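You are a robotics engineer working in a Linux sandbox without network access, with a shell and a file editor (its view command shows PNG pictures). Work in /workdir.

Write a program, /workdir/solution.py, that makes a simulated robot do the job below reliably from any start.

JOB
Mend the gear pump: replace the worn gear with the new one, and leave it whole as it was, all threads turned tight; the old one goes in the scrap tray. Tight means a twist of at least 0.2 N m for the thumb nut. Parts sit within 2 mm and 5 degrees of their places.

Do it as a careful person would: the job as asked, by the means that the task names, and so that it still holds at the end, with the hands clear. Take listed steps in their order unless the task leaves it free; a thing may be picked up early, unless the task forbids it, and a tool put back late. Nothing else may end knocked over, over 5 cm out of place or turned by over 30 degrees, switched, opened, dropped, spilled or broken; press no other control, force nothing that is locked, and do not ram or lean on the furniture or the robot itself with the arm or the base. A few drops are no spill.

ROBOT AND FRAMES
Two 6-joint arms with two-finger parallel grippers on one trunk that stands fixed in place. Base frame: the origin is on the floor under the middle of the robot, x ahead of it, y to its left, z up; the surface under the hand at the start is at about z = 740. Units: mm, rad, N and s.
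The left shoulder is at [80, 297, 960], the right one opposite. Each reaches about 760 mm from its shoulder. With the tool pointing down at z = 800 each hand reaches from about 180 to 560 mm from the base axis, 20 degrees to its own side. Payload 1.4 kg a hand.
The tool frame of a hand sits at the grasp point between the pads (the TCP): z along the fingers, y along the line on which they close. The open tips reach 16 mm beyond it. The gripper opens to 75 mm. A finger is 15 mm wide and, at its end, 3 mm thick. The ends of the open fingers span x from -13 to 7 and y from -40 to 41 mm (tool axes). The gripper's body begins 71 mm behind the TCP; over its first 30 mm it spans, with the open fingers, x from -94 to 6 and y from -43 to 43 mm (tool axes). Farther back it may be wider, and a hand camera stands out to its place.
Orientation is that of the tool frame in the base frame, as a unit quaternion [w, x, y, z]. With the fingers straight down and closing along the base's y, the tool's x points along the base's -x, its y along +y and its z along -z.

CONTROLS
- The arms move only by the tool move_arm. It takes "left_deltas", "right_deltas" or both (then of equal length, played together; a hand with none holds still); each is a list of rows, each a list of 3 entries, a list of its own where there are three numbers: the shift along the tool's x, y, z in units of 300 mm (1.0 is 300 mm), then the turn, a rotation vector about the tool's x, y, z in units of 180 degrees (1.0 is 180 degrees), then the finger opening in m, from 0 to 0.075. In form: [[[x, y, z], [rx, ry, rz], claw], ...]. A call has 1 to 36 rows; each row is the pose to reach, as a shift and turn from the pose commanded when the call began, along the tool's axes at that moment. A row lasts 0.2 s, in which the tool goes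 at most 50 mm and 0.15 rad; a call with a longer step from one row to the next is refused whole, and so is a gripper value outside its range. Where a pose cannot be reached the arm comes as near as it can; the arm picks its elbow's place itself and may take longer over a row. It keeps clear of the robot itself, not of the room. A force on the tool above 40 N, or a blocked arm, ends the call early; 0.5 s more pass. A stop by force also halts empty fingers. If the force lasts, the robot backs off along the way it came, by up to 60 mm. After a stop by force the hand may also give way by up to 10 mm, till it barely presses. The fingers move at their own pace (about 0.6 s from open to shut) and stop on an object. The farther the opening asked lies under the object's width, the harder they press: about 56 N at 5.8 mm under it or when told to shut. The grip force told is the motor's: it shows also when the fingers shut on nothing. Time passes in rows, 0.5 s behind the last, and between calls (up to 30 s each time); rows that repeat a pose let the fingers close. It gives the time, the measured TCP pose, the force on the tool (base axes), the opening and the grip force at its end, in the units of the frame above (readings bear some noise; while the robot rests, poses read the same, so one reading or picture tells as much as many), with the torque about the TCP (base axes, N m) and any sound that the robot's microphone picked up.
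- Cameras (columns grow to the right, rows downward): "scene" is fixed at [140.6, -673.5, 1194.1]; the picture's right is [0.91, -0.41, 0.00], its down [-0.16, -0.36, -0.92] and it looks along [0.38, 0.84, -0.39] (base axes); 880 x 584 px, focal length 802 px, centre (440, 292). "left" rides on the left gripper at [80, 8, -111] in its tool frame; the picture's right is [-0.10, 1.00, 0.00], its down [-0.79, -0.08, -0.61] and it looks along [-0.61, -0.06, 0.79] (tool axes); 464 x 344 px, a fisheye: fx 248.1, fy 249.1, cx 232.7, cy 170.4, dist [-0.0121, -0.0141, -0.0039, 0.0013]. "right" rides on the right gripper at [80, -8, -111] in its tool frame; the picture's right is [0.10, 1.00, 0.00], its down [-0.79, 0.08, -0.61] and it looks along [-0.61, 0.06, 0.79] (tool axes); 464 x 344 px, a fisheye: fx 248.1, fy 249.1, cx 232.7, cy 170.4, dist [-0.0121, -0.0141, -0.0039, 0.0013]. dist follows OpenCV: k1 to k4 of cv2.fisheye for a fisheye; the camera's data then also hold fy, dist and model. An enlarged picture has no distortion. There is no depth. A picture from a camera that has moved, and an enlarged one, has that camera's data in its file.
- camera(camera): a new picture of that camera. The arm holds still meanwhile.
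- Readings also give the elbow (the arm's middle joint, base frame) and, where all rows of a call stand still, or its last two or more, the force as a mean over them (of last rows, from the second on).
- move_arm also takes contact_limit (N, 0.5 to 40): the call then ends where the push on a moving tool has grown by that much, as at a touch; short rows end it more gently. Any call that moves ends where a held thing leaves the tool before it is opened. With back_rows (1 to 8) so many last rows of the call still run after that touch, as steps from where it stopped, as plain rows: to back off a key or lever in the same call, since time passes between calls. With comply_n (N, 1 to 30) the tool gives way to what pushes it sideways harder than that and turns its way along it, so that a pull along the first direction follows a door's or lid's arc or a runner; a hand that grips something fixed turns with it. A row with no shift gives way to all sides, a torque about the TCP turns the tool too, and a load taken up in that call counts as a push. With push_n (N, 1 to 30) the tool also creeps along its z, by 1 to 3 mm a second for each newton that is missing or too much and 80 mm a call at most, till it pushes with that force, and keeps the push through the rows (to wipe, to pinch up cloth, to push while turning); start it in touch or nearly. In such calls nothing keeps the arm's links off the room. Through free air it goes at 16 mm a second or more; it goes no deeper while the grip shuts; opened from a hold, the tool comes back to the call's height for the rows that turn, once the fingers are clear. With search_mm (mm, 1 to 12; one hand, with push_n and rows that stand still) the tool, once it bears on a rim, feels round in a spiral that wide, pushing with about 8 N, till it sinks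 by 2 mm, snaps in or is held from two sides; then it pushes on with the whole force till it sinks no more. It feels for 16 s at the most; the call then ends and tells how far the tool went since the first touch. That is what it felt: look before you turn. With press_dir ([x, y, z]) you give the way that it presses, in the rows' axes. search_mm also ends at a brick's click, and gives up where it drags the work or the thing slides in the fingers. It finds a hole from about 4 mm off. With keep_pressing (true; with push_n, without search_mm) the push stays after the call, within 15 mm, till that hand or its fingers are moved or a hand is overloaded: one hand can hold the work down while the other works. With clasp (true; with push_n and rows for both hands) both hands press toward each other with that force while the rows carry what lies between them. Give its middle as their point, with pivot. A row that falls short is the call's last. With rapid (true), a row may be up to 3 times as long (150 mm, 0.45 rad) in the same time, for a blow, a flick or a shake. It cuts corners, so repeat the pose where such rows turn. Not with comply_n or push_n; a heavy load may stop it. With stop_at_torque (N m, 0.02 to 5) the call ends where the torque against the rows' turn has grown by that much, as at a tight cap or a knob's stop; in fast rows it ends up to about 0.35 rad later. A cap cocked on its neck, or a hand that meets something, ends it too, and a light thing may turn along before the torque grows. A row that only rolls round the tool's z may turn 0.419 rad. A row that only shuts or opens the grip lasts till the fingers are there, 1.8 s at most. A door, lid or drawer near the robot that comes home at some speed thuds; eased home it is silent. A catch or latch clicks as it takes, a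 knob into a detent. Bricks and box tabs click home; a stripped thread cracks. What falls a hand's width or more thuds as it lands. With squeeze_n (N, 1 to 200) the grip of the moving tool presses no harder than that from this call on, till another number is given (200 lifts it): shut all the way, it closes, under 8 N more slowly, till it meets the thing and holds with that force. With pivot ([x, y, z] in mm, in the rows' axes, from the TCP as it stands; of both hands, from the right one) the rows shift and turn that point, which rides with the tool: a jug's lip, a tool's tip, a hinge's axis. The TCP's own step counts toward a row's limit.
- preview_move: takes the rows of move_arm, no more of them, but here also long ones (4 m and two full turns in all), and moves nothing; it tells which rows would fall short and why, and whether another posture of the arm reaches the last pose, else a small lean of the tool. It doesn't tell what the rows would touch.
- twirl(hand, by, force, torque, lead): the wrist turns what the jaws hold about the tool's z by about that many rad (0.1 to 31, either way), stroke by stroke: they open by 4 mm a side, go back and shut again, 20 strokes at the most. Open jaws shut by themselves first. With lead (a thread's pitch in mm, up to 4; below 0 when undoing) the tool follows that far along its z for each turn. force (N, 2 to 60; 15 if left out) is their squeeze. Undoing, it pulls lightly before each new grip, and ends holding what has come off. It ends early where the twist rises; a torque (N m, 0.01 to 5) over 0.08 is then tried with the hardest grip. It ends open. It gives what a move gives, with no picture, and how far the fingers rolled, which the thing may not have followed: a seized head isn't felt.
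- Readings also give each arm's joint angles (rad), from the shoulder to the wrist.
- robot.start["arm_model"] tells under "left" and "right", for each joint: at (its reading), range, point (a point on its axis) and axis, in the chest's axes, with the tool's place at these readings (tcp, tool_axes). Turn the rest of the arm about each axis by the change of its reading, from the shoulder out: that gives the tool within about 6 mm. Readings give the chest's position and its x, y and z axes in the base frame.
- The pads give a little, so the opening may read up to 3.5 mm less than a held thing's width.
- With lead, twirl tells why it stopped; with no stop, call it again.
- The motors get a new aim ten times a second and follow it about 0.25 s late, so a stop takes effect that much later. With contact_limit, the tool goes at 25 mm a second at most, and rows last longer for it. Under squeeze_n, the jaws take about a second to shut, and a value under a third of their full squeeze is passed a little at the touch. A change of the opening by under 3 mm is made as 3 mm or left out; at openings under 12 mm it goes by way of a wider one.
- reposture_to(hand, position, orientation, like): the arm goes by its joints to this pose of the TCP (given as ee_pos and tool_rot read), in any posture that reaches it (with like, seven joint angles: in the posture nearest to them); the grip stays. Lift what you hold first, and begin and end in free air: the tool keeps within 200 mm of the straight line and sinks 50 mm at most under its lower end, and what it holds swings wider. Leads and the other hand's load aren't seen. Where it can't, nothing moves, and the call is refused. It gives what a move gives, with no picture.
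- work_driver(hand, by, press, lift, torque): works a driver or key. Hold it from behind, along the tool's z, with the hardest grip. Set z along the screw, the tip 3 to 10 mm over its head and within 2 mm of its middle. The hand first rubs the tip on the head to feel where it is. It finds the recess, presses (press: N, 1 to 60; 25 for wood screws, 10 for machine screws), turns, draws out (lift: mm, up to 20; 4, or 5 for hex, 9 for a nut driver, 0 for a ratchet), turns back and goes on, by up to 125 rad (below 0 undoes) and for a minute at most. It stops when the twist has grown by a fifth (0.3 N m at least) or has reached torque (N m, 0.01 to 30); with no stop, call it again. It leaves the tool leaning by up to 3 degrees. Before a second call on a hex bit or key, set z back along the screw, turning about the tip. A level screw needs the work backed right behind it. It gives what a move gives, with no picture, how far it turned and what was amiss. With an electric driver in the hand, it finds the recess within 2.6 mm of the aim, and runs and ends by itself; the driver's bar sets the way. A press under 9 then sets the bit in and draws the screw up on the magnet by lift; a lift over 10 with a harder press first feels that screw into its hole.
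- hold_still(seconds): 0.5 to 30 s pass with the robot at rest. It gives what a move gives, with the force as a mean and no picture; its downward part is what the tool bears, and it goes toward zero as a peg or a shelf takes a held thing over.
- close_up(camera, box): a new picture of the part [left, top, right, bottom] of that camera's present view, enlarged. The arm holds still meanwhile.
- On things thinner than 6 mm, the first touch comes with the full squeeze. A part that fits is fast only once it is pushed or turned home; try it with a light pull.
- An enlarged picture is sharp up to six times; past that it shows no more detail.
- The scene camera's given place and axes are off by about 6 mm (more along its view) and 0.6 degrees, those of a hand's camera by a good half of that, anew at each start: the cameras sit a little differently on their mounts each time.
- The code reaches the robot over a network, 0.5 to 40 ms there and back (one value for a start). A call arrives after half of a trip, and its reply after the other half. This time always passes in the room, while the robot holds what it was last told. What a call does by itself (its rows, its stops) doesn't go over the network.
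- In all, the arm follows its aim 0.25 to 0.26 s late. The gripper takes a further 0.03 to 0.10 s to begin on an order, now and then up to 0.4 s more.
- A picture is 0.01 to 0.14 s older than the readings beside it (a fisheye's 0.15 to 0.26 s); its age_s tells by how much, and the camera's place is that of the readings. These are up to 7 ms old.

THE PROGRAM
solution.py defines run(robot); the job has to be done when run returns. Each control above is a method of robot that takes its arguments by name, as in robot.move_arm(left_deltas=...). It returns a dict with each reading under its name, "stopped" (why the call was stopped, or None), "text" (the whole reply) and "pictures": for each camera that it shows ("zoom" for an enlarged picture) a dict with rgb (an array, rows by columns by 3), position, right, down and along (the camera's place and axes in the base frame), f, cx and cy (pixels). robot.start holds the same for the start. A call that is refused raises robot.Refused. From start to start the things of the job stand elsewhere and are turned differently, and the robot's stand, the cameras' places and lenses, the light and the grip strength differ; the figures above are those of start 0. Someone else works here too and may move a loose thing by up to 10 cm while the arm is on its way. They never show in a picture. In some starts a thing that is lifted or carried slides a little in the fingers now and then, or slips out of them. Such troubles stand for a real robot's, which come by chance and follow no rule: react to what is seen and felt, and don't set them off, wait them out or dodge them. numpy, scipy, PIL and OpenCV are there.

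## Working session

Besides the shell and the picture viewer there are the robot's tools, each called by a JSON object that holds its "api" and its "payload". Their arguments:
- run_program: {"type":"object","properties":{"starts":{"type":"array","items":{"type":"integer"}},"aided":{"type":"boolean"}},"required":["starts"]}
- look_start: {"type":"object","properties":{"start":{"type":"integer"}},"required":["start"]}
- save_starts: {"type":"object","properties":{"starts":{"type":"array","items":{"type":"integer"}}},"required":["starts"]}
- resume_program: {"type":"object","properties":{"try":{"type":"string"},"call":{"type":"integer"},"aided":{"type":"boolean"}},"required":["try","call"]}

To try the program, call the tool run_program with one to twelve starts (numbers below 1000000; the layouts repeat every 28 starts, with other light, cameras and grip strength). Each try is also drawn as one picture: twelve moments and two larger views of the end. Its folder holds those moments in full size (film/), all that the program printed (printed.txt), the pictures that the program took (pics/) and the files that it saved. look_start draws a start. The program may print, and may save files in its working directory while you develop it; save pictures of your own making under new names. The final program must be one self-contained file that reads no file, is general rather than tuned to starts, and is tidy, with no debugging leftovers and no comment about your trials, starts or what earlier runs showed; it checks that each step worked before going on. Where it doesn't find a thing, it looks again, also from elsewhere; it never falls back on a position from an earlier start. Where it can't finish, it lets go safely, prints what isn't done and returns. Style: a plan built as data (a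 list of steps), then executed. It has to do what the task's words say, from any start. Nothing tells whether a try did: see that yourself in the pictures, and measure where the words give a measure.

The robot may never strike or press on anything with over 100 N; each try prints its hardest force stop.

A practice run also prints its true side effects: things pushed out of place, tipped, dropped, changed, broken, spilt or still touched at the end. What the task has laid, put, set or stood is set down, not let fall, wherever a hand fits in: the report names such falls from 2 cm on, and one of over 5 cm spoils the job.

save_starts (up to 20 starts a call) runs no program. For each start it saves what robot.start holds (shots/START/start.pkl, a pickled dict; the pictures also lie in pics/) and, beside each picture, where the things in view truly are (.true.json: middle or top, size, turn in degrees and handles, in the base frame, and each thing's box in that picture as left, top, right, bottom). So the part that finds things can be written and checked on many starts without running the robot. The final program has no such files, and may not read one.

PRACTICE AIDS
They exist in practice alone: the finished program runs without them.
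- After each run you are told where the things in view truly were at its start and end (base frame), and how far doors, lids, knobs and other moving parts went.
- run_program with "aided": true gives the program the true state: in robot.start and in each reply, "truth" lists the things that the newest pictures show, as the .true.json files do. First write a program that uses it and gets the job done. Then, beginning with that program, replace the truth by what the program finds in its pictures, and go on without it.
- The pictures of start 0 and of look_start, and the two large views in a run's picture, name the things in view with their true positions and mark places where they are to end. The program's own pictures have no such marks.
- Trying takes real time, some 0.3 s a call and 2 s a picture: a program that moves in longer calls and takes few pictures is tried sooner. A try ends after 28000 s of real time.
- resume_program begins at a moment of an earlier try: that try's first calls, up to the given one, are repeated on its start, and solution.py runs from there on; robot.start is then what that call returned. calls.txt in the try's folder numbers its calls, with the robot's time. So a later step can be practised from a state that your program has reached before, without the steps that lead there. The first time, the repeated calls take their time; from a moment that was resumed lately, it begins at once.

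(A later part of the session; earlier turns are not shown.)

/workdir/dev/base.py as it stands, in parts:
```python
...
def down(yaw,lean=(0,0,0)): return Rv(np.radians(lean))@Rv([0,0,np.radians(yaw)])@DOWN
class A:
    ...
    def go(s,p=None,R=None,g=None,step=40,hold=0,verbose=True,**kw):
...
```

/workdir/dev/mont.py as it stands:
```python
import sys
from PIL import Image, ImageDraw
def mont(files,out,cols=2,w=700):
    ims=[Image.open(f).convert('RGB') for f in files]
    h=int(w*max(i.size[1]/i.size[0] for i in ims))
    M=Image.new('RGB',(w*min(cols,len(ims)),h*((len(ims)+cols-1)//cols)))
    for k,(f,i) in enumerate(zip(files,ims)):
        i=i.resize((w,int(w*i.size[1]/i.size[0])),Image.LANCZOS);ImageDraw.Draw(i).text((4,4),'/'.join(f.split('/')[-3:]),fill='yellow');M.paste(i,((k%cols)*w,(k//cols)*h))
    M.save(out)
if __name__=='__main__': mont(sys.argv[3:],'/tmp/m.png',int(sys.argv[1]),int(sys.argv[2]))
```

```bash
cd /workdir; ls runs/005_start*/pics/*zoom.png; python3 dev/mont.py 2 880 runs/005_start26/pics/004_zoom.png runs/005_start21/pics/004_zoom.png runs/005_start7/pics/005_zoom.png runs/005_start21/pics/005_zoom.png
```

```text
runs/005_start21/pics/004_zoom.png
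runs/005_start21/pics/005_zoom.png
runs/005_start26/pics/004_zoom.png
runs/005_start26/pics/005_zoom.png
runs/005_start7/pics/004_zoom.png
runs/005_start7/pics/005_zoom.png
```

View /tmp/m.png

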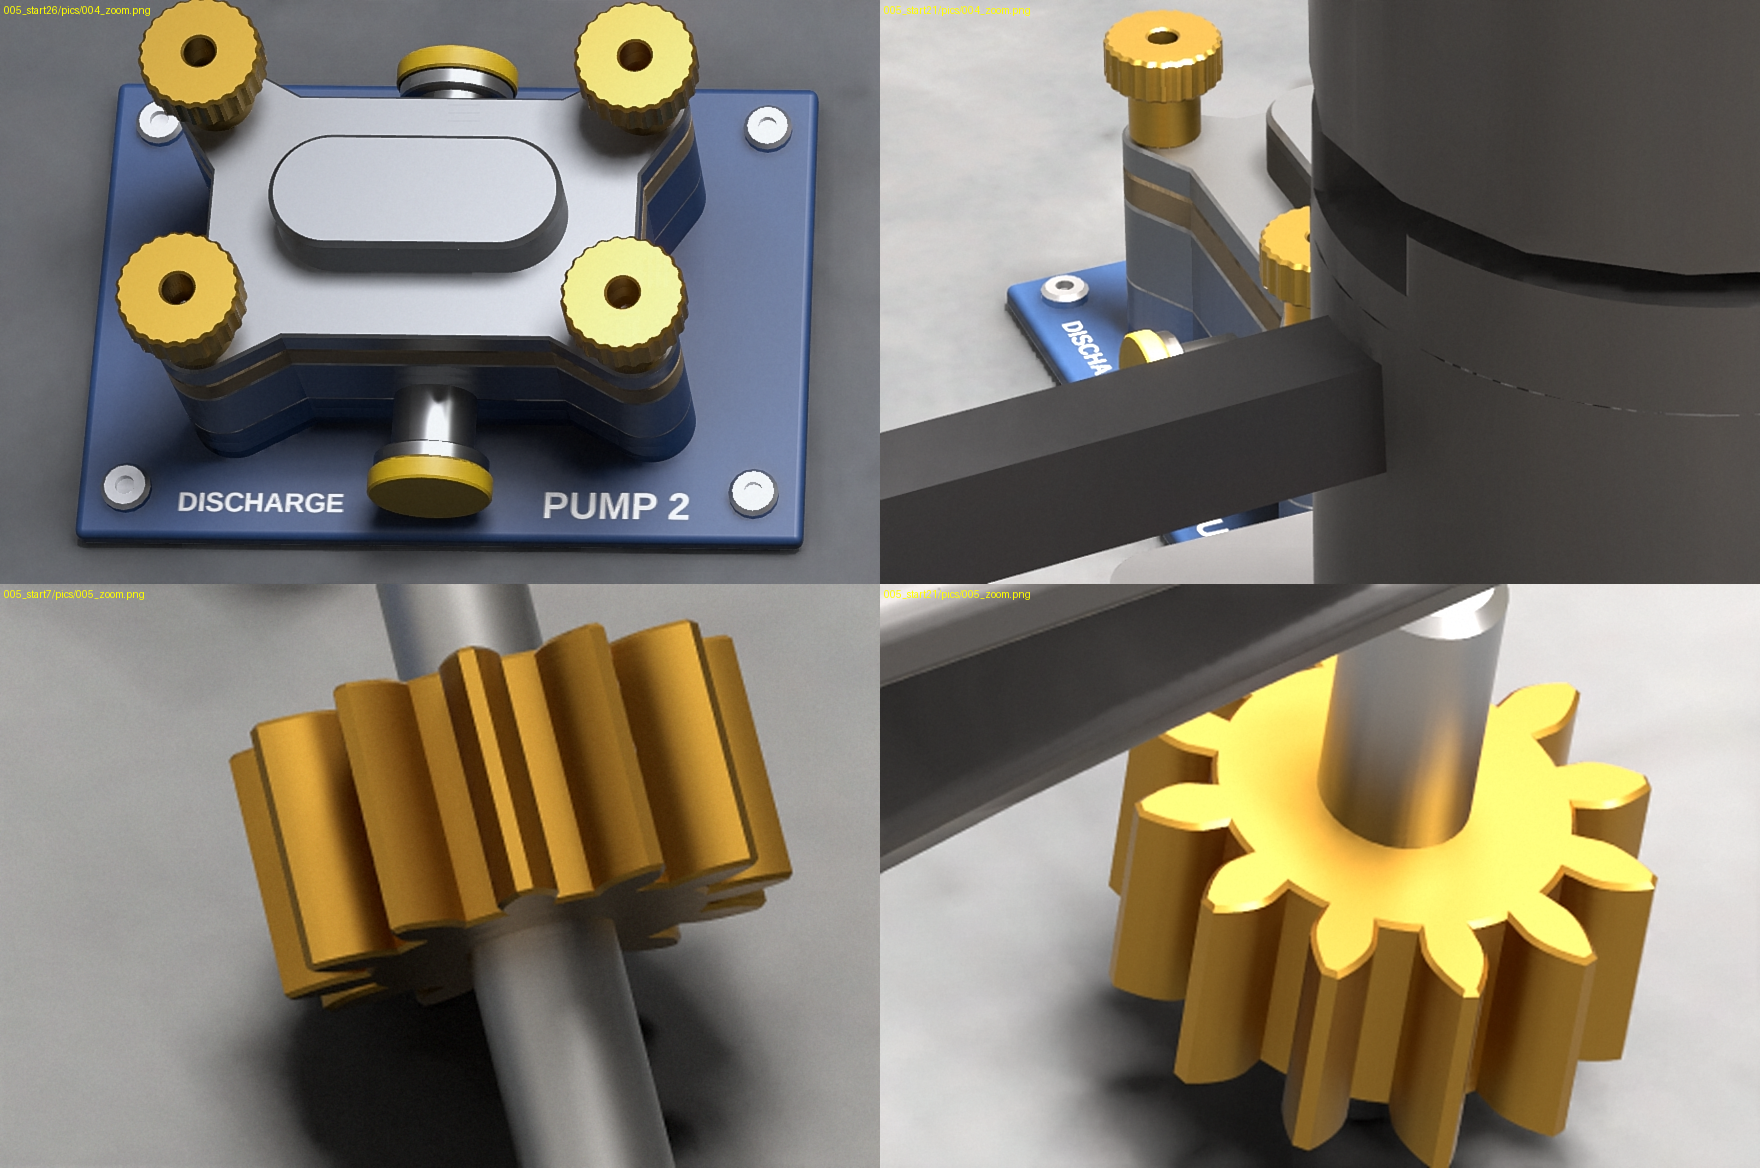

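```bash
cd /workdir; cat > dev/cam.py <<'E'
import numpy as np, json, cv2
from PIL import Image
from scipy.spatial.transform import Rotation as Rot
from scipy.optimize import least_squares
np.set_printoptions(precision=2,suppress=True,linewidth=200)
class Cam:
    def __init__(s,f):
        d=json.load(open(f.replace('.png','.json')));s.d=d;s.rgb=np.array(Image.open(f).convert('RGB'))
        s.p=np.array(d['position'],float);s.R=np.array([d['right'],d['down'],d['along']]).T
        u,_,v=np.linalg.svd(s.R);s.R=u@v
        s.f=d['f'];s.fy=d.get('fy',s.f);s.c=np.array([d['cx'],d['cy']]);s.k=d.get('dist')
    def proj(s,P):
        q=(np.atleast_2d(P)-s.p)@s.R
        if s.k is None: return q[:,:2]/q[:,2:]*[s.f,s.fy]+s.c
        r=np.hypot(q[:,0],q[:,1]);t=np.arctan2(r,q[:,2]);k=s.k
        td=t*(1+k[0]*t**2+k[1]*t**4+k[2]*t**6+k[3]*t**8)
        return q[:,:2]*(td/r)[:,None]*[s.f,s.fy]+s.c
    def ray(s,uv):
        m=(np.atleast_2d(uv)-s.c)/[s.f,s.fy]
        if s.k is None: d=np.c_[m,np.ones(len(m))]
        else:
            td=np.hypot(*m.T);t=td.copy();k=s.k
            for _ in range(10): t=td/(1+k[0]*t**2+k[1]*t**4+k[2]*t**6+k[3]*t**8)
            d=np.c_[m*(np.sin(t)/td)[:,None],np.cos(t)]
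        d=d@s.R.T
        return d/np.linalg.norm(d,axis=1)[:,None]
    def onz(s,uv,z):
        d=s.ray(uv);return s.p+d*((z-s.p[2])/d[:,2])[:,None]
    def fix(s,P,uv,w=1e-3):
        p0,R0=s.p.copy(),s.R.copy()
        def f(x):
            s.p=p0+x[:3];s.R=Rot.from_rotvec(x[3:]).as_matrix()@R0
            return np.r_[(s.proj(P)-uv).ravel(),w*x[:3]/6,w*x[3:]/0.01]
        r=least_squares(f,np.zeros(6));f(r.x);return r.x[:3],np.degrees(r.x[3:]),r.fun[:-6]
    def zat(s,uv,xy):
        d=s.ray(uv)[0];t=(np.array(xy)-s.p[:2])@d[:2]/(d[:2]@d[:2]);return s.p+t*d
E
python3 - <<'E'
import sys; sys.path.insert(0,'dev')
from cam import *
c=Cam('runs/005_start26/pics/004_zoom.png');O=np.array([538,230,740.])
N=np.array([[27,46,82],[27,-46,82],[-27,46,82],[-27,-46,82.]])
print(c.fix(N+O,np.array([[199,50],[635,54],[177,287],[622,291]]),w=1))
for z in (5,6,8):print('base',z,c.onz([[119,85],[818,92],[77,537],[803,545]],740+z)-O)
print('screws',c.onz([[158,120],[767,124],[125,484],[753,491]],748.5)-O)
print('cover',c.onz([[300,97],[562,99],[283,336],[551,338],[213,170],[642,174],[266,80],[235,358],[418,336]],798)-O)
print('boss',c.onz([[270,190],[560,192],[415,136],[415,242]],812)-O)
print('nut',c.onz([[117,290],[238,290],[161,287],[194,287]],822)-O)
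c=Cam('runs/002_start0/pics/006_zoom.png');O=np.array([438,230,740.])
print(c.fix(N+O,np.array([[450,79],[564,185],[272,108],[373,217]]),w=1))
for z in (5,6,8):print('base',z,c.onz([[168,326],[331,549],[709,470]],740+z)-O)
for z in (8,9):print('screws',c.onz([[210,321],[354,510],[659,449]],740+z)-O)
for uv in [[377,245],[377,266]]: print('nut',c.zat(uv,O[:2]+[-27-4,-46-12.3])-O)
for uv in [[380,316],[380,340],[380,367],[380,437],[380,488]]: print('ear',c.zat(uv,O[:2]+[-27-3,-46-9])-O)
print(c.onz([[348,285],[406,285]],740+66)-O)
print('port',c.zat([258,374],O[:2]+[-52,0])-O)
c=Cam('runs/002_start0/pics/007_zoom.png');O=np.array([500,56,740.])
print(c.fix([O+[0,0,55]],np.array([[426,130]]),w=1))
print('shaft',c.onz([[385,140],[467,140]],794)-O)
d=O[:2]-c.p[:2];d/=np.linalg.norm(d)
print(c.zat([426,296],O[:2]-6*d)-O,c.zat([416,346],O[:2]-21*d)-O,c.zat([416,465],O[:2]-21*d)-O,c.zat([432,481],O[:2]-6*d)-O)
print(c.onz([[284,273],[568,286],[416,346],[488,341],[343,335],[297,308],[545,316]],772)-O)
E
```

```text
(array([-4.39, -2.42,  4.15]), array([ 0.06,  0.4 , -0.08]), array([-0.18,  0.02, -0.01,  0.09, -0.24, -0.18,  0.43,  0.09]))
base 5 [[ 54.26  80.11   5.  ]
 [ 54.15 -79.59   5.  ]
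 [-54.93  79.39   5.  ]
 [-55.13 -79.88   5.  ]]
base 6 [[ 53.8   79.88   6.  ]
 [ 53.69 -79.66   6.  ]
 [-55.28  79.16   6.  ]
 [-55.48 -79.95   6.  ]]
base 8 [[ 52.88  79.41   8.  ]
 [ 52.76 -79.8    8.  ]
 [-55.98  78.69   8.  ]
 [-56.17 -80.08   8.  ]]
screws [[ 44.    69.65   8.5 ]
 [ 44.43 -68.53   8.5 ]
 [-43.75  69.2    8.5 ]
 [-43.94 -68.72   8.5 ]]
cover [[ 27.35  28.42  58.  ]
 [ 27.45 -28.09  58.  ]
 [-28.14  27.8   58.  ]
 [-28.   -28.77  58.  ]
 [  9.96  45.75  58.  ]
 [  9.98 -46.17  58.  ]
 [ 31.31  36.07  58.  ]
 [-33.23  37.52  58.  ]
 [-27.84  -0.68  58.  ]]
boss [[ -0.67  30.43  72.  ]
 [ -0.5  -30.64  72.  ]
 [ 12.1    0.73  72.  ]
 [-12.23  -0.88  72.  ]]
nut [[-27.84  58.27  82.  ]
 [-27.58  33.31  82.  ]
 [-27.07  49.25  82.  ]
 [-27.    42.44  82.  ]]
(array([ 4.92,  2.11, -7.37]), array([-0.41,  0.48, -0.13]), array([-0.31,  0.48, -0.77,  0.02,  0.14, -0.74,  0.93,  0.27]))
base 5 [[-54.5   78.93   5.  ]
 [-54.62 -80.55   5.  ]
 [ 54.33 -79.91   5.  ]]
base 6 [[-55.04  76.71   6.  ]
 [-55.16 -82.41   6.  ]
 [ 53.54 -81.77   6.  ]]
base 8 [[-56.12  72.27   8.  ]
 [-56.24 -86.13   8.  ]
 [ 51.97 -85.49   8.  ]]
screws [[-43.71  70.48   8.  ]
 [-43.71 -67.16   8.  ]
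 [ 44.61 -67.56   8.  ]]
screws [[-44.27  68.26   9.  ]
 [-44.27 -69.07   9.  ]
 [ 43.84 -69.46   9.  ]]
nut [-30.46 -58.47  79.35]
nut [-30.75 -58.38  73.35]
ear [-29.68 -55.1   57.38]
ear [-30.03 -54.99  50.38]
ear [-30.41 -54.87  42.46]
ear [-31.43 -54.56  21.67]
ear [-32.18 -54.33   6.3 ]
[[-36.7  -50.78  66.  ]
 [-22.72 -57.37  66.  ]]
port [-49.38  -0.71  21.44]
(array([ 0.31, -2.29, -3.96]), array([-0.6 ,  0.21, -0.17]), array([0.  , 0.02]))
shaft [[-5.93  1.34 54.  ]
 [ 4.86 -3.59 54.  ]]
[-2.4  -5.51 31.08] [-10.22 -18.38  30.78] [-10.06 -18.46  11.37] [-1.32 -6.04  0.43]
[[-18.89   8.1   32.  ]
 [ 17.02 -12.84  32.  ]
 [-11.24 -20.46  32.  ]
 [ -1.2  -23.36  32.  ]
 [-19.3  -13.07  32.  ]
 [-21.8   -2.73  32.  ]
 [  9.71 -19.86  32.  ]]
```

```bash
cd /workdir; python3 - <<'E'
import sys; sys.path.insert(0,'dev')
from cam import *
import pickle
rows=[]
for h in ['left','right']:
  for s in range(0,12,2):
    im=np.array(Image.open(f'shots/{s}/pics/000_{h}.png').convert('RGB'))
    c=cv2.resize(im[120:260,120:350],None,fx=2,fy=2,interpolation=cv2.INTER_CUBIC)
    for x in range(0,460,40): c[:,x]=c[:,x]//2+np.uint8([100,0,0])
    for y in range(0,280,40): c[y]=c[y]//2+np.uint8([100,0,0])
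    rows.append(c)
M=np.vstack([np.hstack(rows[i:i+3]) for i in range(0,12,3)])
Image.fromarray(M).save('/tmp/m.png')
for s in range(8):
    d=pickle.load(open(f'shots/{s}/start.pkl','rb'))
    for h in ['left','right']:
        c=Cam(f'shots/{s}/pics/000_{h}.png');q=d[h+'_tool_rot'];R=Rot.from_quat([*q[1:],q[0]]).as_matrix()
        print(s,h,R.T@(c.p-d[h+'_ee_pos']),np.round((R.T@c.R).T.ravel(),3).tolist(),c.f,c.fy,c.c,c.k)
E
```

```text
0 left [  80.59    7.5  -110.72] [-0.098, 0.995, 0.002, -0.787, -0.077, -0.612, -0.609, -0.061, 0.791] 248.1 249.1 [232.7 170.4] [-0.0121, -0.0141, -0.0039, 0.0013]
0 right [  81.74   -8.39 -110.57] [0.096, 0.995, 0.001, -0.787, 0.077, -0.612, -0.609, 0.058, 0.791] 248.1 249.1 [232.7 170.4] [-0.0121, -0.0141, -0.0039, 0.0013]
1 left [  80.66    7.74 -110.49] [-0.098, 0.995, 0.001, -0.787, -0.077, -0.612, -0.609, -0.061, 0.791] 248.1 249.1 [232.7 170.4] [-0.0121, -0.0141, -0.0039, 0.0013]
1 right [  81.99   -8.37 -110.43] [0.097, 0.995, -0.001, -0.787, 0.076, -0.612, -0.609, 0.06, 0.791] 248.1 249.1 [232.7 170.4] [-0.0121, -0.0141, -0.0039, 0.0013]
2 left [  80.58    7.46 -110.39] [-0.098, 0.995, -0.0, -0.787, -0.077, -0.612, -0.609, -0.06, 0.791] 248.1 249.1 [232.7 170.4] [-0.0121, -0.0141, -0.0039, 0.0013]
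2 right [  81.84   -9.19 -110.6 ] [0.098, 0.995, 0.001, -0.788, 0.078, -0.611, -0.608, 0.059, 0.792] 248.1 249.1 [232.7 170.4] [-0.0121, -0.0141, -0.0039, 0.0013]
3 left [  80.15    7.8  -110.44] [-0.099, 0.995, -0.001, -0.787, -0.078, -0.611, -0.609, -0.06, 0.791] 248.1 249.1 [232.7 170.4] [-0.0121, -0.0141, -0.0039, 0.0013]
3 right [  78.99   -9.02 -110.58] [0.097, 0.995, -0.002, -0.788, 0.076, -0.612, -0.608, 0.061, 0.791] 248.1 249.1 [232.7 170.4] [-0.0121, -0.0141, -0.0039, 0.0013]
4 left [  80.52    7.59 -110.35] [-0.099, 0.995, -0.001, -0.786, -0.078, -0.613, -0.61, -0.06, 0.79] 248.1 249.1 [232.7 170.4] [-0.0121, -0.0141, -0.0039, 0.0013]
4 right [  81.2    -9.51 -110.41] [0.098, 0.995, -0.0, -0.786, 0.077, -0.614, -0.611, 0.06, 0.789] 248.1 249.1 [232.7 170.4] [-0.0121, -0.0141, -0.0039, 0.0013]
5 left [  79.92    8.   -110.55] [-0.096, 0.995, 0.001, -0.788, -0.076, -0.611, -0.608, -0.059, 0.791] 248.1 249.1 [232.7 170.4] [-0.0121, -0.0141, -0.0039, 0.0013]
5 right [  78.65   -6.72 -110.39] [0.098, 0.995, 0.001, -0.787, 0.078, -0.611, -0.609, 0.059, 0.791] 248.1 249.1 [232.7 170.4] [-0.0121, -0.0141, -0.0039, 0.0013]
6 left [  80.11    7.8  -110.44] [-0.098, 0.995, 0.002, -0.787, -0.076, -0.612, -0.609, -0.061, 0.791] 248.1 249.1 [232.7 170.4] [-0.0121, -0.0141, -0.0039, 0.0013]
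6 right [  79.09   -7.56 -110.62] [0.095, 0.995, 0.002, -0.786, 0.076, -0.613, -0.61, 0.057, 0.79] 248.1 249.1 [232.7 170.4] [-0.0121, -0.0141, -0.0039, 0.0013]
7 left [  80.49    7.47 -110.41] [-0.099, 0.995, -0.002, -0.786, -0.079, -0.613, -0.61, -0.059, 0.79] 248.1 249.1 [232.7 170.4] [-0.0121, -0.0141, -0.0039, 0.0013]
7 right [  81.3    -9.67 -110.32] [0.096, 0.995, -0.002, -0.786, 0.075, -0.613, -0.61, 0.06, 0.79] 248.1 249.1 [232.7 170.4] [-0.0121, -0.0141, -0.0039, 0.0013]
```

View /tmp/m.png

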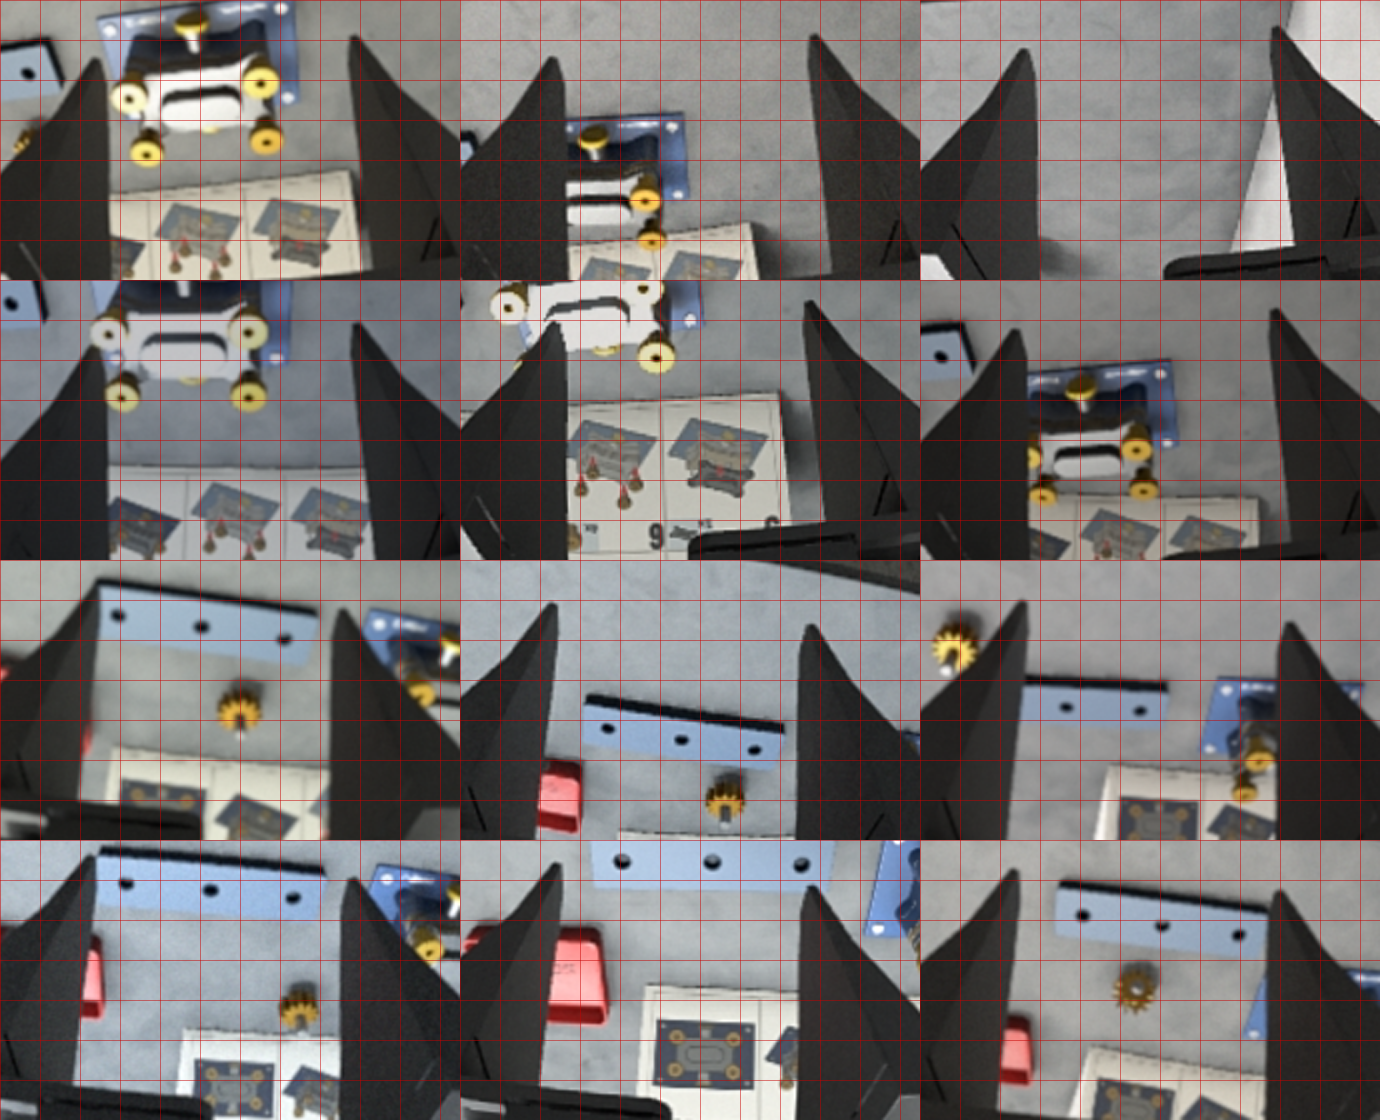

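```bash
cd /workdir; cat >> dev/cam.py <<'E'
def rect(c,O,half,s=10,grid=5,yaw=0):
    hx,hy=(half,half) if np.isscalar(half) else half
    u,v=np.meshgrid(np.arange(-hx*s,hx*s)/s,np.arange(-hy*s,hy*s)/s)
    P=np.stack([u,-v,0*u],-1).reshape(-1,3)@Rot.from_rotvec([0,0,np.radians(yaw)]).as_matrix().T+O
    uv=c.proj(P).reshape(*u.shape,2).astype(np.float32)
    im=cv2.remap(c.rgb,uv[...,0],uv[...,1],cv2.INTER_CUBIC)
    if grid:
        for g,m in ((u,0),(v,1)):
            k=np.abs(g/grid-np.round(g/grid))<1e-6; im[k]=im[k]//2+np.uint8([0,90,120]); im[np.abs(g)<1e-6]=[255,0,0]
    return im
E
python3 - <<'E'
import sys; sys.path.insert(0,'dev')
from cam import *
c=Cam('runs/005_start26/pics/005_zoom.png');O=np.array([449,104,771.])
Image.fromarray(c.rgb).save('/tmp/a.png')
c=Cam('runs/005_start21/pics/005_zoom.png');O=np.array([521,-256,771.])
c.fix([O],np.array([[514,213]]),w=1)
a=rect(c,O,24,14,grid=2,yaw=71)
c=Cam('runs/002_start0/pics/008_zoom.png');O=np.array([418,10,758.])
c.p+=[4.92,2.11,-7.37];c.R=Rot.from_rotvec(np.radians([-0.41,0.48,-0.13])).as_matrix()@c.R
b=rect(c,O,(40,105),3.2,grid=5)
c=Cam('shots/22/pics/000_scene.png');O=np.array([638,-250,768.])
d=rect(c,O,(70,84),4,grid=10)
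Image.fromarray(np.hstack([a,b[:672],d])).save('/tmp/m.png')
E
```

```text
(no output)
```

View /tmp/m.png

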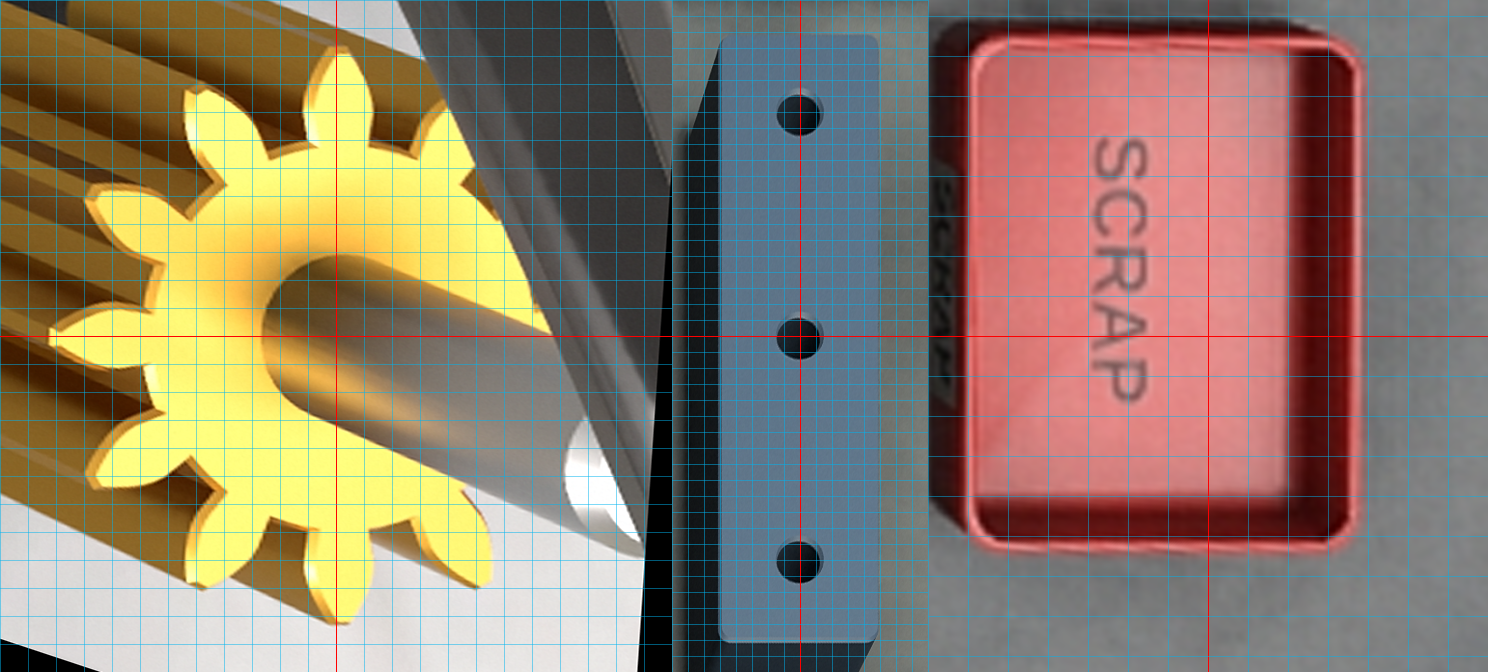

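```bash
cd /workdir; cat > /tmp/e.py <<'E'
def run(robot):
    L=A(robot,'left');Rr=A(robot,'right')
    r=robot.camera(camera='scene'); T={o['name']:o for o in robot.start['truth']}
    P=np.array(T['pump cover']['centre']);P[2]=740
    Rr.go([230,-330,1000],down(0),verbose=False)
    data=[];rng=np.random.default_rng(1)
    def snap(a):
        r=robot.camera(camera=a.h);c=r['pictures'][a.h]
        data.append(dict(h=a.h,read={k:v for k,v in a.last.items() if k.startswith(a.h)},cp=a.cp,cR=a.cR,pic=c))
    for yaw in [0,45,90,30,-45,-90,-30]:
        for k in range(4):
            R=down(yaw,[*rng.uniform(-5,5,2),0])
            p=P+[*rng.uniform(-25,25,2),rng.uniform(115,170)]+R[:,0]*10
            W=p-R@[44,0,240]; d=W-[60,300,960]; over=np.hypot(np.hypot(*d[:2])-20,d[2])-505
            if over>0: p[:2]-=over*d[:2]/np.hypot(*d[:2])
            L.go(p,R,g=75,hold=1); snap(L)
    pickle.dump(dict(P=P,data=data,model=robot.start['arm_model'],chest=(robot.start['chest position'],robot.start['chest axes'])),open('data.pkl','wb'))
E
cat dev/base.py /tmp/e.py > solution.py
cat > dev/geo.py <<'E'
import numpy as np
import cv2
from scipy.spatial.transform import Rotation

UP = np.array([0.0, 0.0, 1.0])


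def turn(vector):
    return Rotation.from_rotvec(vector).as_matrix()


def turn_vector(matrix):
    return Rotation.from_matrix(matrix).as_rotvec()


def pose(position=(0, 0, 0), axes=None):
    result = np.eye(4)
    result[:3, 3] = position
    if axes is not None:
        result[:3, :3] = axes
    return result


def upright(position, yaw=0.0):
    return pose(position, turn([0, 0, yaw]))


def inverse(frame):
    return pose(-frame[:3, :3].T @ frame[:3, 3], frame[:3, :3].T)


def apply(frame, points):
    return np.asarray(points, float) @ frame[:3, :3].T + frame[:3, 3]


def shifted(frame, shift):
    return pose(frame[:3, 3] + shift, frame[:3, :3])


def unit(vector):
    vector = np.asarray(vector, float)
    return vector / (np.linalg.norm(vector, axis=-1, keepdims=True) + 1e-12)


def yaw_of(frame):
    return np.arctan2(frame[1, 0] - frame[0, 1], frame[0, 0] + frame[1, 1])


def tilt_of(frame):
    return np.degrees(np.arccos(np.clip(frame[2, 2], -1, 1)))


def wrap(angle, period=2 * np.pi):
    return (angle + period / 2) % period - period / 2


# ---------------------------------------------------------------- shapes

def arc(x, y, radius, start=0, end=360):
    angles = np.radians(np.linspace(start, end, max(4, int(abs(end - start) / 10)), endpoint=end - start != 360))
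    return np.c_[x + radius * np.cos(angles), y + radius * np.sin(angles)]


def mirrored(quarter):
    half = np.vstack([quarter, (quarter * [-1, 1])[::-1]])
    return np.vstack([half, -half])


def rounded_box(half_x, half_y, radius):
    return mirrored(arc(half_x - radius, half_y - radius, radius, 0, 90))


class Shape:
    """A rigid thing: the edges that a picture shows of it, and the room that it fills."""

    def __init__(self, low, high, centre):
        self.low = np.array(low, float) - 1
        self.grid = np.zeros(np.ceil(np.array(high) - self.low + 2).astype(int)[::-1], np.uint8)
        self.centre = np.array(centre, float)
        self.radius = np.linalg.norm(np.maximum(np.array(high) - self.centre, self.centre - low))
        self.points, self.tangents, self.rods = np.zeros((0, 3)), np.zeros((0, 3)), []

    def line(self, corners, spacing=2.0):
        corners = np.asarray(corners, float)
        steps = np.diff(corners, axis=0)
        run = np.r_[0, np.cumsum(np.linalg.norm(steps, axis=1))]
        count = max(2, int(run[-1] / spacing))
        at = (np.arange(count) + 0.5) * run[-1] / count
        self.points = np.vstack([self.points, np.stack([np.interp(at, run, c) for c in corners.T], 1)])
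        self.tangents = np.vstack([self.tangents, unit(steps[np.searchsorted(run, at) - 1])])

    def ring(self, outline, z, spacing=2.0):
        closed = np.vstack([outline, outline[:1]])
        self.line(np.c_[closed, np.full(len(closed), z)], spacing)

    def fill(self, outline, z0, z1, value=1):
        layer = np.zeros(self.grid.shape[1:], np.uint8)
        cv2.fillPoly(layer, [np.round((outline - self.low[:2]) * 16).astype(np.int32)], 1, shift=4)
        if value:
            layer = cv2.erode(layer, cv2.getStructuringElement(cv2.MORPH_CROSS, (3, 3)))
        margin = 0.9 if value else -0.9
        heights = self.low[2] + np.arange(len(self.grid))
        for k in np.flatnonzero((heights >= z0 + margin - 1) & (heights <= z1 - margin)):
            self.grid[k][layer > 0] = value

    def rod(self, x, y, radius, z0, z1):
        self.fill(arc(x, y, radius), z0, z1)
        self.rods.append((x, y, radius, z0, z1))

    def edges(self, eye):
        """Points and tangents of the edges, with the outlines of round parts as seen from eye."""
        points, tangents = [self.points], [self.tangents]
        for x, y, radius, z0, z1 in self.rods:
            heights = np.arange(z0 + 1, z1 - 0.5, 1.2)
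            away = np.hypot(eye[0] - x, eye[1] - y)
            if away > 2 * radius:
                for side in (-1, 1):
                    angle = np.arctan2(eye[1] - y, eye[0] - x) + side * np.arccos(radius / away)
                    points.append([[x + radius * np.cos(angle), y + radius * np.sin(angle), z] for z in heights])
                    tangents.append(np.tile(UP, (len(heights), 1)))
        return np.vstack(points), np.vstack(tangents)

    def contains(self, points):
        cell = np.rint(points - self.low).astype(np.int32)
        inside = np.all((cell >= 0) & (cell < self.grid.shape[::-1]), axis=-1)
        cell = cell[inside]
        inside[inside] = self.grid[cell[:, 2], cell[:, 1], cell[:, 0]] > 0
        return inside

    def hides(self, points, eye):
        """Which of the points (in this shape's frame) it hides from the eye."""
        way = unit(eye - points)
        nearest = np.sum((self.centre - points) * way, 1)
        chord = self.radius ** 2 - np.sum((points + way * nearest[:, None] - self.centre) ** 2, 1)
        half = np.sqrt(np.maximum(chord, 0))
        near = (chord > 0) & (nearest + half > 1.5)
        hidden = np.zeros(len(points), bool)
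        if near.any():
            first = np.maximum(nearest - half, 1.5)[near]
            depths = first[:, None] + np.arange(0, min(2 * self.radius, 130), 1.5)
            hidden[near] = self.contains(points[near, None] + depths[..., None] * way[near, None]).any(1)
        return hidden


STUDS = [(-27, -46), (27, -46), (27, 46), (-27, 46)]
OUTLINE = mirrored(np.vstack([[[28.5, 28.5]], arc(27, 46, 9.5, -28, 118), [[10.3, 46.5]]]))
TOOTH = [(13.8, -2.1), (16, -2.35), (18, -1.95), (20.8, -0.6), (20.8, 0.6), (18, 1.95), (16, 2.35), (13.8, 2.1)]
TEETH = np.vstack([np.array(TOOTH) @ turn([0, 0, k * np.pi / 6])[:2, :2].T for k in range(12)])
E
cat > dev/shapes.py <<'E'


def make_housing():
    shape = Shape((-55, -80, 0), (55, 80, 72), (0, 0, 30))
    base = rounded_box(54.7, 79.7, 2)
    shape.fill(base, 0, 6)
    shape.ring(base, 5.6, 3)
    for x in (-44, 44):
        for y in (-69, 69):
            shape.ring(arc(x, y, 5.2), 8, 2)
    shape.fill(OUTLINE, 6, 42)
    shape.ring(OUTLINE, 41.7, 3)
    for x, y in STUDS:
        shape.rod(x, y, 3, 42, 68)
    for z in np.arange(10, 34):
        shape.fill(rounded_box(52, np.sqrt(13 ** 2 - (z - 21.5) ** 2), 1), z, z + 1.8)
    return shape


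def make_plate():
    shape = Shape((-37, -56, 0), (37, 56, 8), (0, 0, 4))
    shape.fill(OUTLINE, 0, 8)
    shape.ring(OUTLINE, 7.7, 2.5)
    return shape


def make_cover():
    shape = Shape((-37, -56, 0), (37, 56, 22), (0, 0, 8))
    boss = rounded_box(12.6, 30.6, 12.6)
    shape.fill(OUTLINE, 0, 8)
    shape.fill(boss, 8, 22)
    shape.ring(OUTLINE, 7.7, 2.5)
    shape.ring(boss, 21.7, 2)
    return shape


def make_nut():
    shape = Shape((-13, -13, 0), (13, 13, 24), (0, 0, 18))
    shape.rod(0, 0, 7.5, 0, 15)
    shape.rod(0, 0, 12.7, 15, 24)
    shape.ring(arc(0, 0, 12.5), 23.8, 1.5)
    shape.ring(arc(0, 0, 3.4), 24, 1.0)
    shape.ring(arc(0, 0, 12.7), 15.2, 1.5)
    return shape


HOUSING, PLATE, COVER, NUT = make_housing(), make_plate(), make_cover(), make_nut()
E
cat > dev/vision.py <<'E'


# ---------------------------------------------------------------- pictures

class View:
    """A picture with its camera's lens and its place in the room."""

    def __init__(self, picture, place):
        self.rgb, self.place = picture.get("rgb"), place
        self.focal = np.array([picture["f"], picture.get("fy", picture["f"])], float)
        self.middle = np.array([picture["cx"], picture["cy"]], float)
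        self.dist = picture.get("dist")
        self.eye = place[:3, 3]
        self.tensors = {}

    def bend(self, angle):
        return 1 + sum(k * angle ** (2 * n + 2) for n, k in enumerate(self.dist))

    def project(self, points):
        local = (np.asarray(points, float) - self.eye) @ self.place[:3, :3]
        if self.dist is None:
            return local[..., :2] / np.maximum(local[..., 2:], 1) * self.focal + self.middle
        off = np.linalg.norm(local[..., :2], axis=-1, keepdims=True) + 1e-9
        angle = np.minimum(np.arctan2(off, local[..., 2:]), 1.5)
        return local[..., :2] / off * angle * self.bend(angle) * self.focal + self.middle

    def rays(self, pixels):
        flat = (np.asarray(pixels, float) - self.middle) / self.focal
        if self.dist is None:
            local = np.concatenate([flat, np.ones_like(flat[..., :1])], -1)
        else:
            angle = off = np.linalg.norm(flat, axis=-1, keepdims=True) + 1e-9
            for _ in range(6):
                angle = off / self.bend(angle)
            local = np.concatenate([flat / off * np.sin(angle), np.cos(angle)], -1)
        return unit(local) @ self.place[:3, :3].T

    def at_height(self, pixels, z):
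        rays = self.rays(pixels)
        return self.eye + rays * (z - self.eye[2]) / np.minimum(rays[..., 2:], -1e-3)

    def shows(self, pixels, margin=3):
        height, width = self.rgb.shape[:2]
        return np.all((pixels > margin) & (pixels < [width - 1 - margin, height - 1 - margin]), -1)

    def scale(self, point):
        """Pixels to the millimetre at a point."""
        return self.focal[0] / np.linalg.norm(point - self.eye)

    def tensor(self, blur):
        if blur not in self.tensors:
            smooth = cv2.GaussianBlur(np.sqrt(self.rgb.astype(np.float32) + 12) * 24, (0, 0), blur)
            smooth += 0.7 * (smooth - smooth.mean(2, keepdims=True))
            gx, gy = (cv2.Sobel(smooth, cv2.CV_32F, *order, ksize=3) * (blur / 8) for order in ((1, 0), (0, 1)))
            self.tensors[blur] = np.dstack([(gx * gx - gy * gy).mean(2), (2 * gx * gy).mean(2)])
        return self.tensors[blur]

    def edge_strength(self, pixels, normals, blur):
        """How sharply the colour changes along the normals, and only along them."""
        values = sample(self.tensor(blur), pixels)
        nx, ny = normals[..., 0], normals[..., 1]
        return np.sqrt(np.maximum(values[..., 0] * (nx * nx - ny * ny) + values[..., 1] * 2 * nx * ny, 0))


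def sample(image, pixels):
    grid = (np.asarray(pixels) - 0.5).astype(np.float32).reshape(-1, pixels.shape[-2], 2)
    values = cv2.remap(image, grid, None, cv2.INTER_LINEAR)
    return values.reshape(pixels.shape[:-1] + image.shape[2:])


def visible_edges(view, parts, frame, blockers):
    """The edge points of parts (pairs of shape and pose within frame) that the view can see, in that frame."""
    eye = apply(inverse(frame), view.eye)
    points, tangents = [], []
    for shape, place in parts:
        own, along = shape.edges(apply(inverse(place), eye))
        points.append(apply(place, own))
        tangents.append(along @ place[:3, :3].T)
    points, tangents = np.vstack(points), np.vstack(tangents)
    world = apply(frame, points)
    seen = view.shows(view.project(world))
    for shape, place in [(shape, frame @ place) for shape, place in parts] + list(blockers):
        back = inverse(place)
        seen[seen] = ~shape.hides(apply(back, world[seen]), apply(back, view.eye))
    return points[seen], tangents[seen]


def image_edges(view, frame, points, tangents):
    pixels = view.project(apply(frame, points))
    along = unit(view.project(apply(frame, points + 0.2 * tangents)) - pixels)
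    return pixels, along[..., ::-1] * [1, -1]


def nudged(frame, change, centre):
    """The frame shifted by change[:3] and turned by change[3:] about its point centre (room axes)."""
    axes = turn(change[3:]) @ frame[:3, :3]
    return pose(apply(frame, centre) + change[:3] - axes @ centre, axes)


def edge_candidates(view, pixels, normals, reach, blur, keep=5):
    offsets = np.arange(-np.ceil(reach) - 1, np.ceil(reach) + 1.5)
    strength = view.edge_strength(pixels[:, None] + offsets[:, None] * normals[:, None], normals[:, None], blur)
    before, here, after = strength[:, :-2], strength[:, 1:-1], strength[:, 2:]
    peak = (here > before) & (here >= after)
    weight = np.where(peak, here ** 2 / (here ** 2 + 3.0 ** 2) * np.minimum(1, 0.6 + here / 40), 0)
    where = offsets[1:-1] + np.where(peak, 0.5 * (after - before) / (2 * here - before - after + 1e-6), 0)
    best = np.argsort(-weight, 1)[:, :keep]
    return np.take_along_axis(where, best, 1), np.take_along_axis(weight, best, 1)


class Fit:
    def __init__(self, frame, score=0.0, count=0, information=None):
        self.frame, self.score, self.count, self.information = frame, score, count, information


def align(views, parts, frame, prior, spread, blockers=(), widths=(2.5, 1.2, 0.6, 0.35)):
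    """Moves frame till the parts' edges lie on the edges in the views.

    prior is the expected frame and spread its doubt (three shifts in mm, three turns in degrees).
    The score tells which share of the visible edge points found an edge.
    """
    centre = np.mean([apply(place, shape.centre) for shape, place in parts], 0)
    stiffness = np.diag(1 / np.r_[spread[:3], np.radians(spread[3:])] ** 2)
    fit = Fit(frame)
    for stage, width in enumerate(widths):
        if stage % 2 == 0:
            edges = [visible_edges(view, parts, frame, blockers) for view in views]
        slopes, places, weights, blurs = [], [], [], []
        for view, (points, tangents) in zip(views, edges):
            if len(points) < 5:
                continue
            scale = view.scale(apply(frame, centre))
            pixels, normals = image_edges(view, frame, points, tangents)
            moved = [view.project(apply(nudged(frame, step, centre), points)) for step in np.eye(6) * 1e-3]
            slopes.append(np.sum((np.array(moved) - pixels) * normals, 2).T * 1e3 / scale)
            blur = 1.0 if scale < 4 else 1.6
            where, weight = edge_candidates(view, pixels, normals, max(3 * width * scale, 4), blur)
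            places.append(where / scale)
            weights.append(weight)
            blurs.append(np.full((len(points), 1), 0.5 / scale))
        if not slopes:
            return Fit(frame)
        slopes, places, weights, blurs = (np.vstack(item) for item in (slopes, places, weights, blurs))
        drift = np.r_[apply(frame, centre) - apply(prior, centre), turn_vector(frame[:3, :3] @ prior[:3, :3].T)]
        change = np.zeros(6)
        for sigma in width * np.array([1, 1, 0.9, 0.8, 0.7, 0.7]):
            variance = sigma ** 2 + blurs ** 2
            match = weights * np.exp(-(places - (slopes @ change)[:, None]) ** 2 / (2 * variance))
            share = match / (match.sum(1, keepdims=True) + 0.15) / (variance * 6)
            information = slopes.T @ (slopes * share.sum(1, keepdims=True))
            change = np.linalg.solve(information + stiffness, slopes.T @ (share * places).sum(1) - stiffness @ drift)
        frame = nudged(frame, change, centre)
        near = np.exp(-(places - (slopes @ change)[:, None]) ** 2 / (2 * (0.4 ** 2 + blurs ** 2)))
        fit = Fit(frame, float((weights * near).max(1).mean()), len(slopes), information)
    return fit


def best_shifts(view, parts, frame, reach, blockers=(), step=1.5, keep=3):
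    """The level shifts of frame, within reach, at which its edges best meet the view's: (score, frame) pairs."""
    points, tangents = visible_edges(view, parts, frame, blockers)
    if len(points) < 10:
        return []
    pick = np.linspace(0, len(points) - 1, min(len(points), 160)).astype(int)
    _, normals = image_edges(view, frame, points[pick], tangents[pick])
    world = apply(frame, points[pick])
    line = np.arange(-np.ceil(reach / step), np.ceil(reach / step) + 1) * step
    shifts = np.stack(np.meshgrid(line, line, [0.0]), -1).reshape(-1, 3)
    blur = float(np.clip(np.round(0.6 * step * view.scale(world.mean(0))), 1, 6))
    strength = view.edge_strength(view.project(world + shifts[:, None]), normals, blur)
    scores = (strength / (strength + 4)).mean(1).reshape(len(line), -1).astype(np.float32)
    peaks = np.flatnonzero(scores >= cv2.dilate(scores, np.ones((5, 5), np.uint8)))
    return [(scores.flat[k], shifted(frame, shifts[k])) for k in peaks[np.argsort(-scores.flat[peaks])][:keep]]


def search(views, parts, guesses, reach, spread, blockers=(), step=1.5, tries=4, widths=(2.5, 1.2, 0.6, 0.35)):
    """The best fit near any of the guessed frames."""
    starts = [item for guess in guesses for item in best_shifts(views[0], parts, guess, reach, blockers, step)]
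    starts.sort(key=lambda item: -item[0])
    fits = [align(views, parts, frame, frame, spread, blockers, widths) for _, frame in starts[:tries]]
    return max(fits, key=lambda fit: fit.score, default=Fit(guesses[0]))
E
```

```text
(no output)
```

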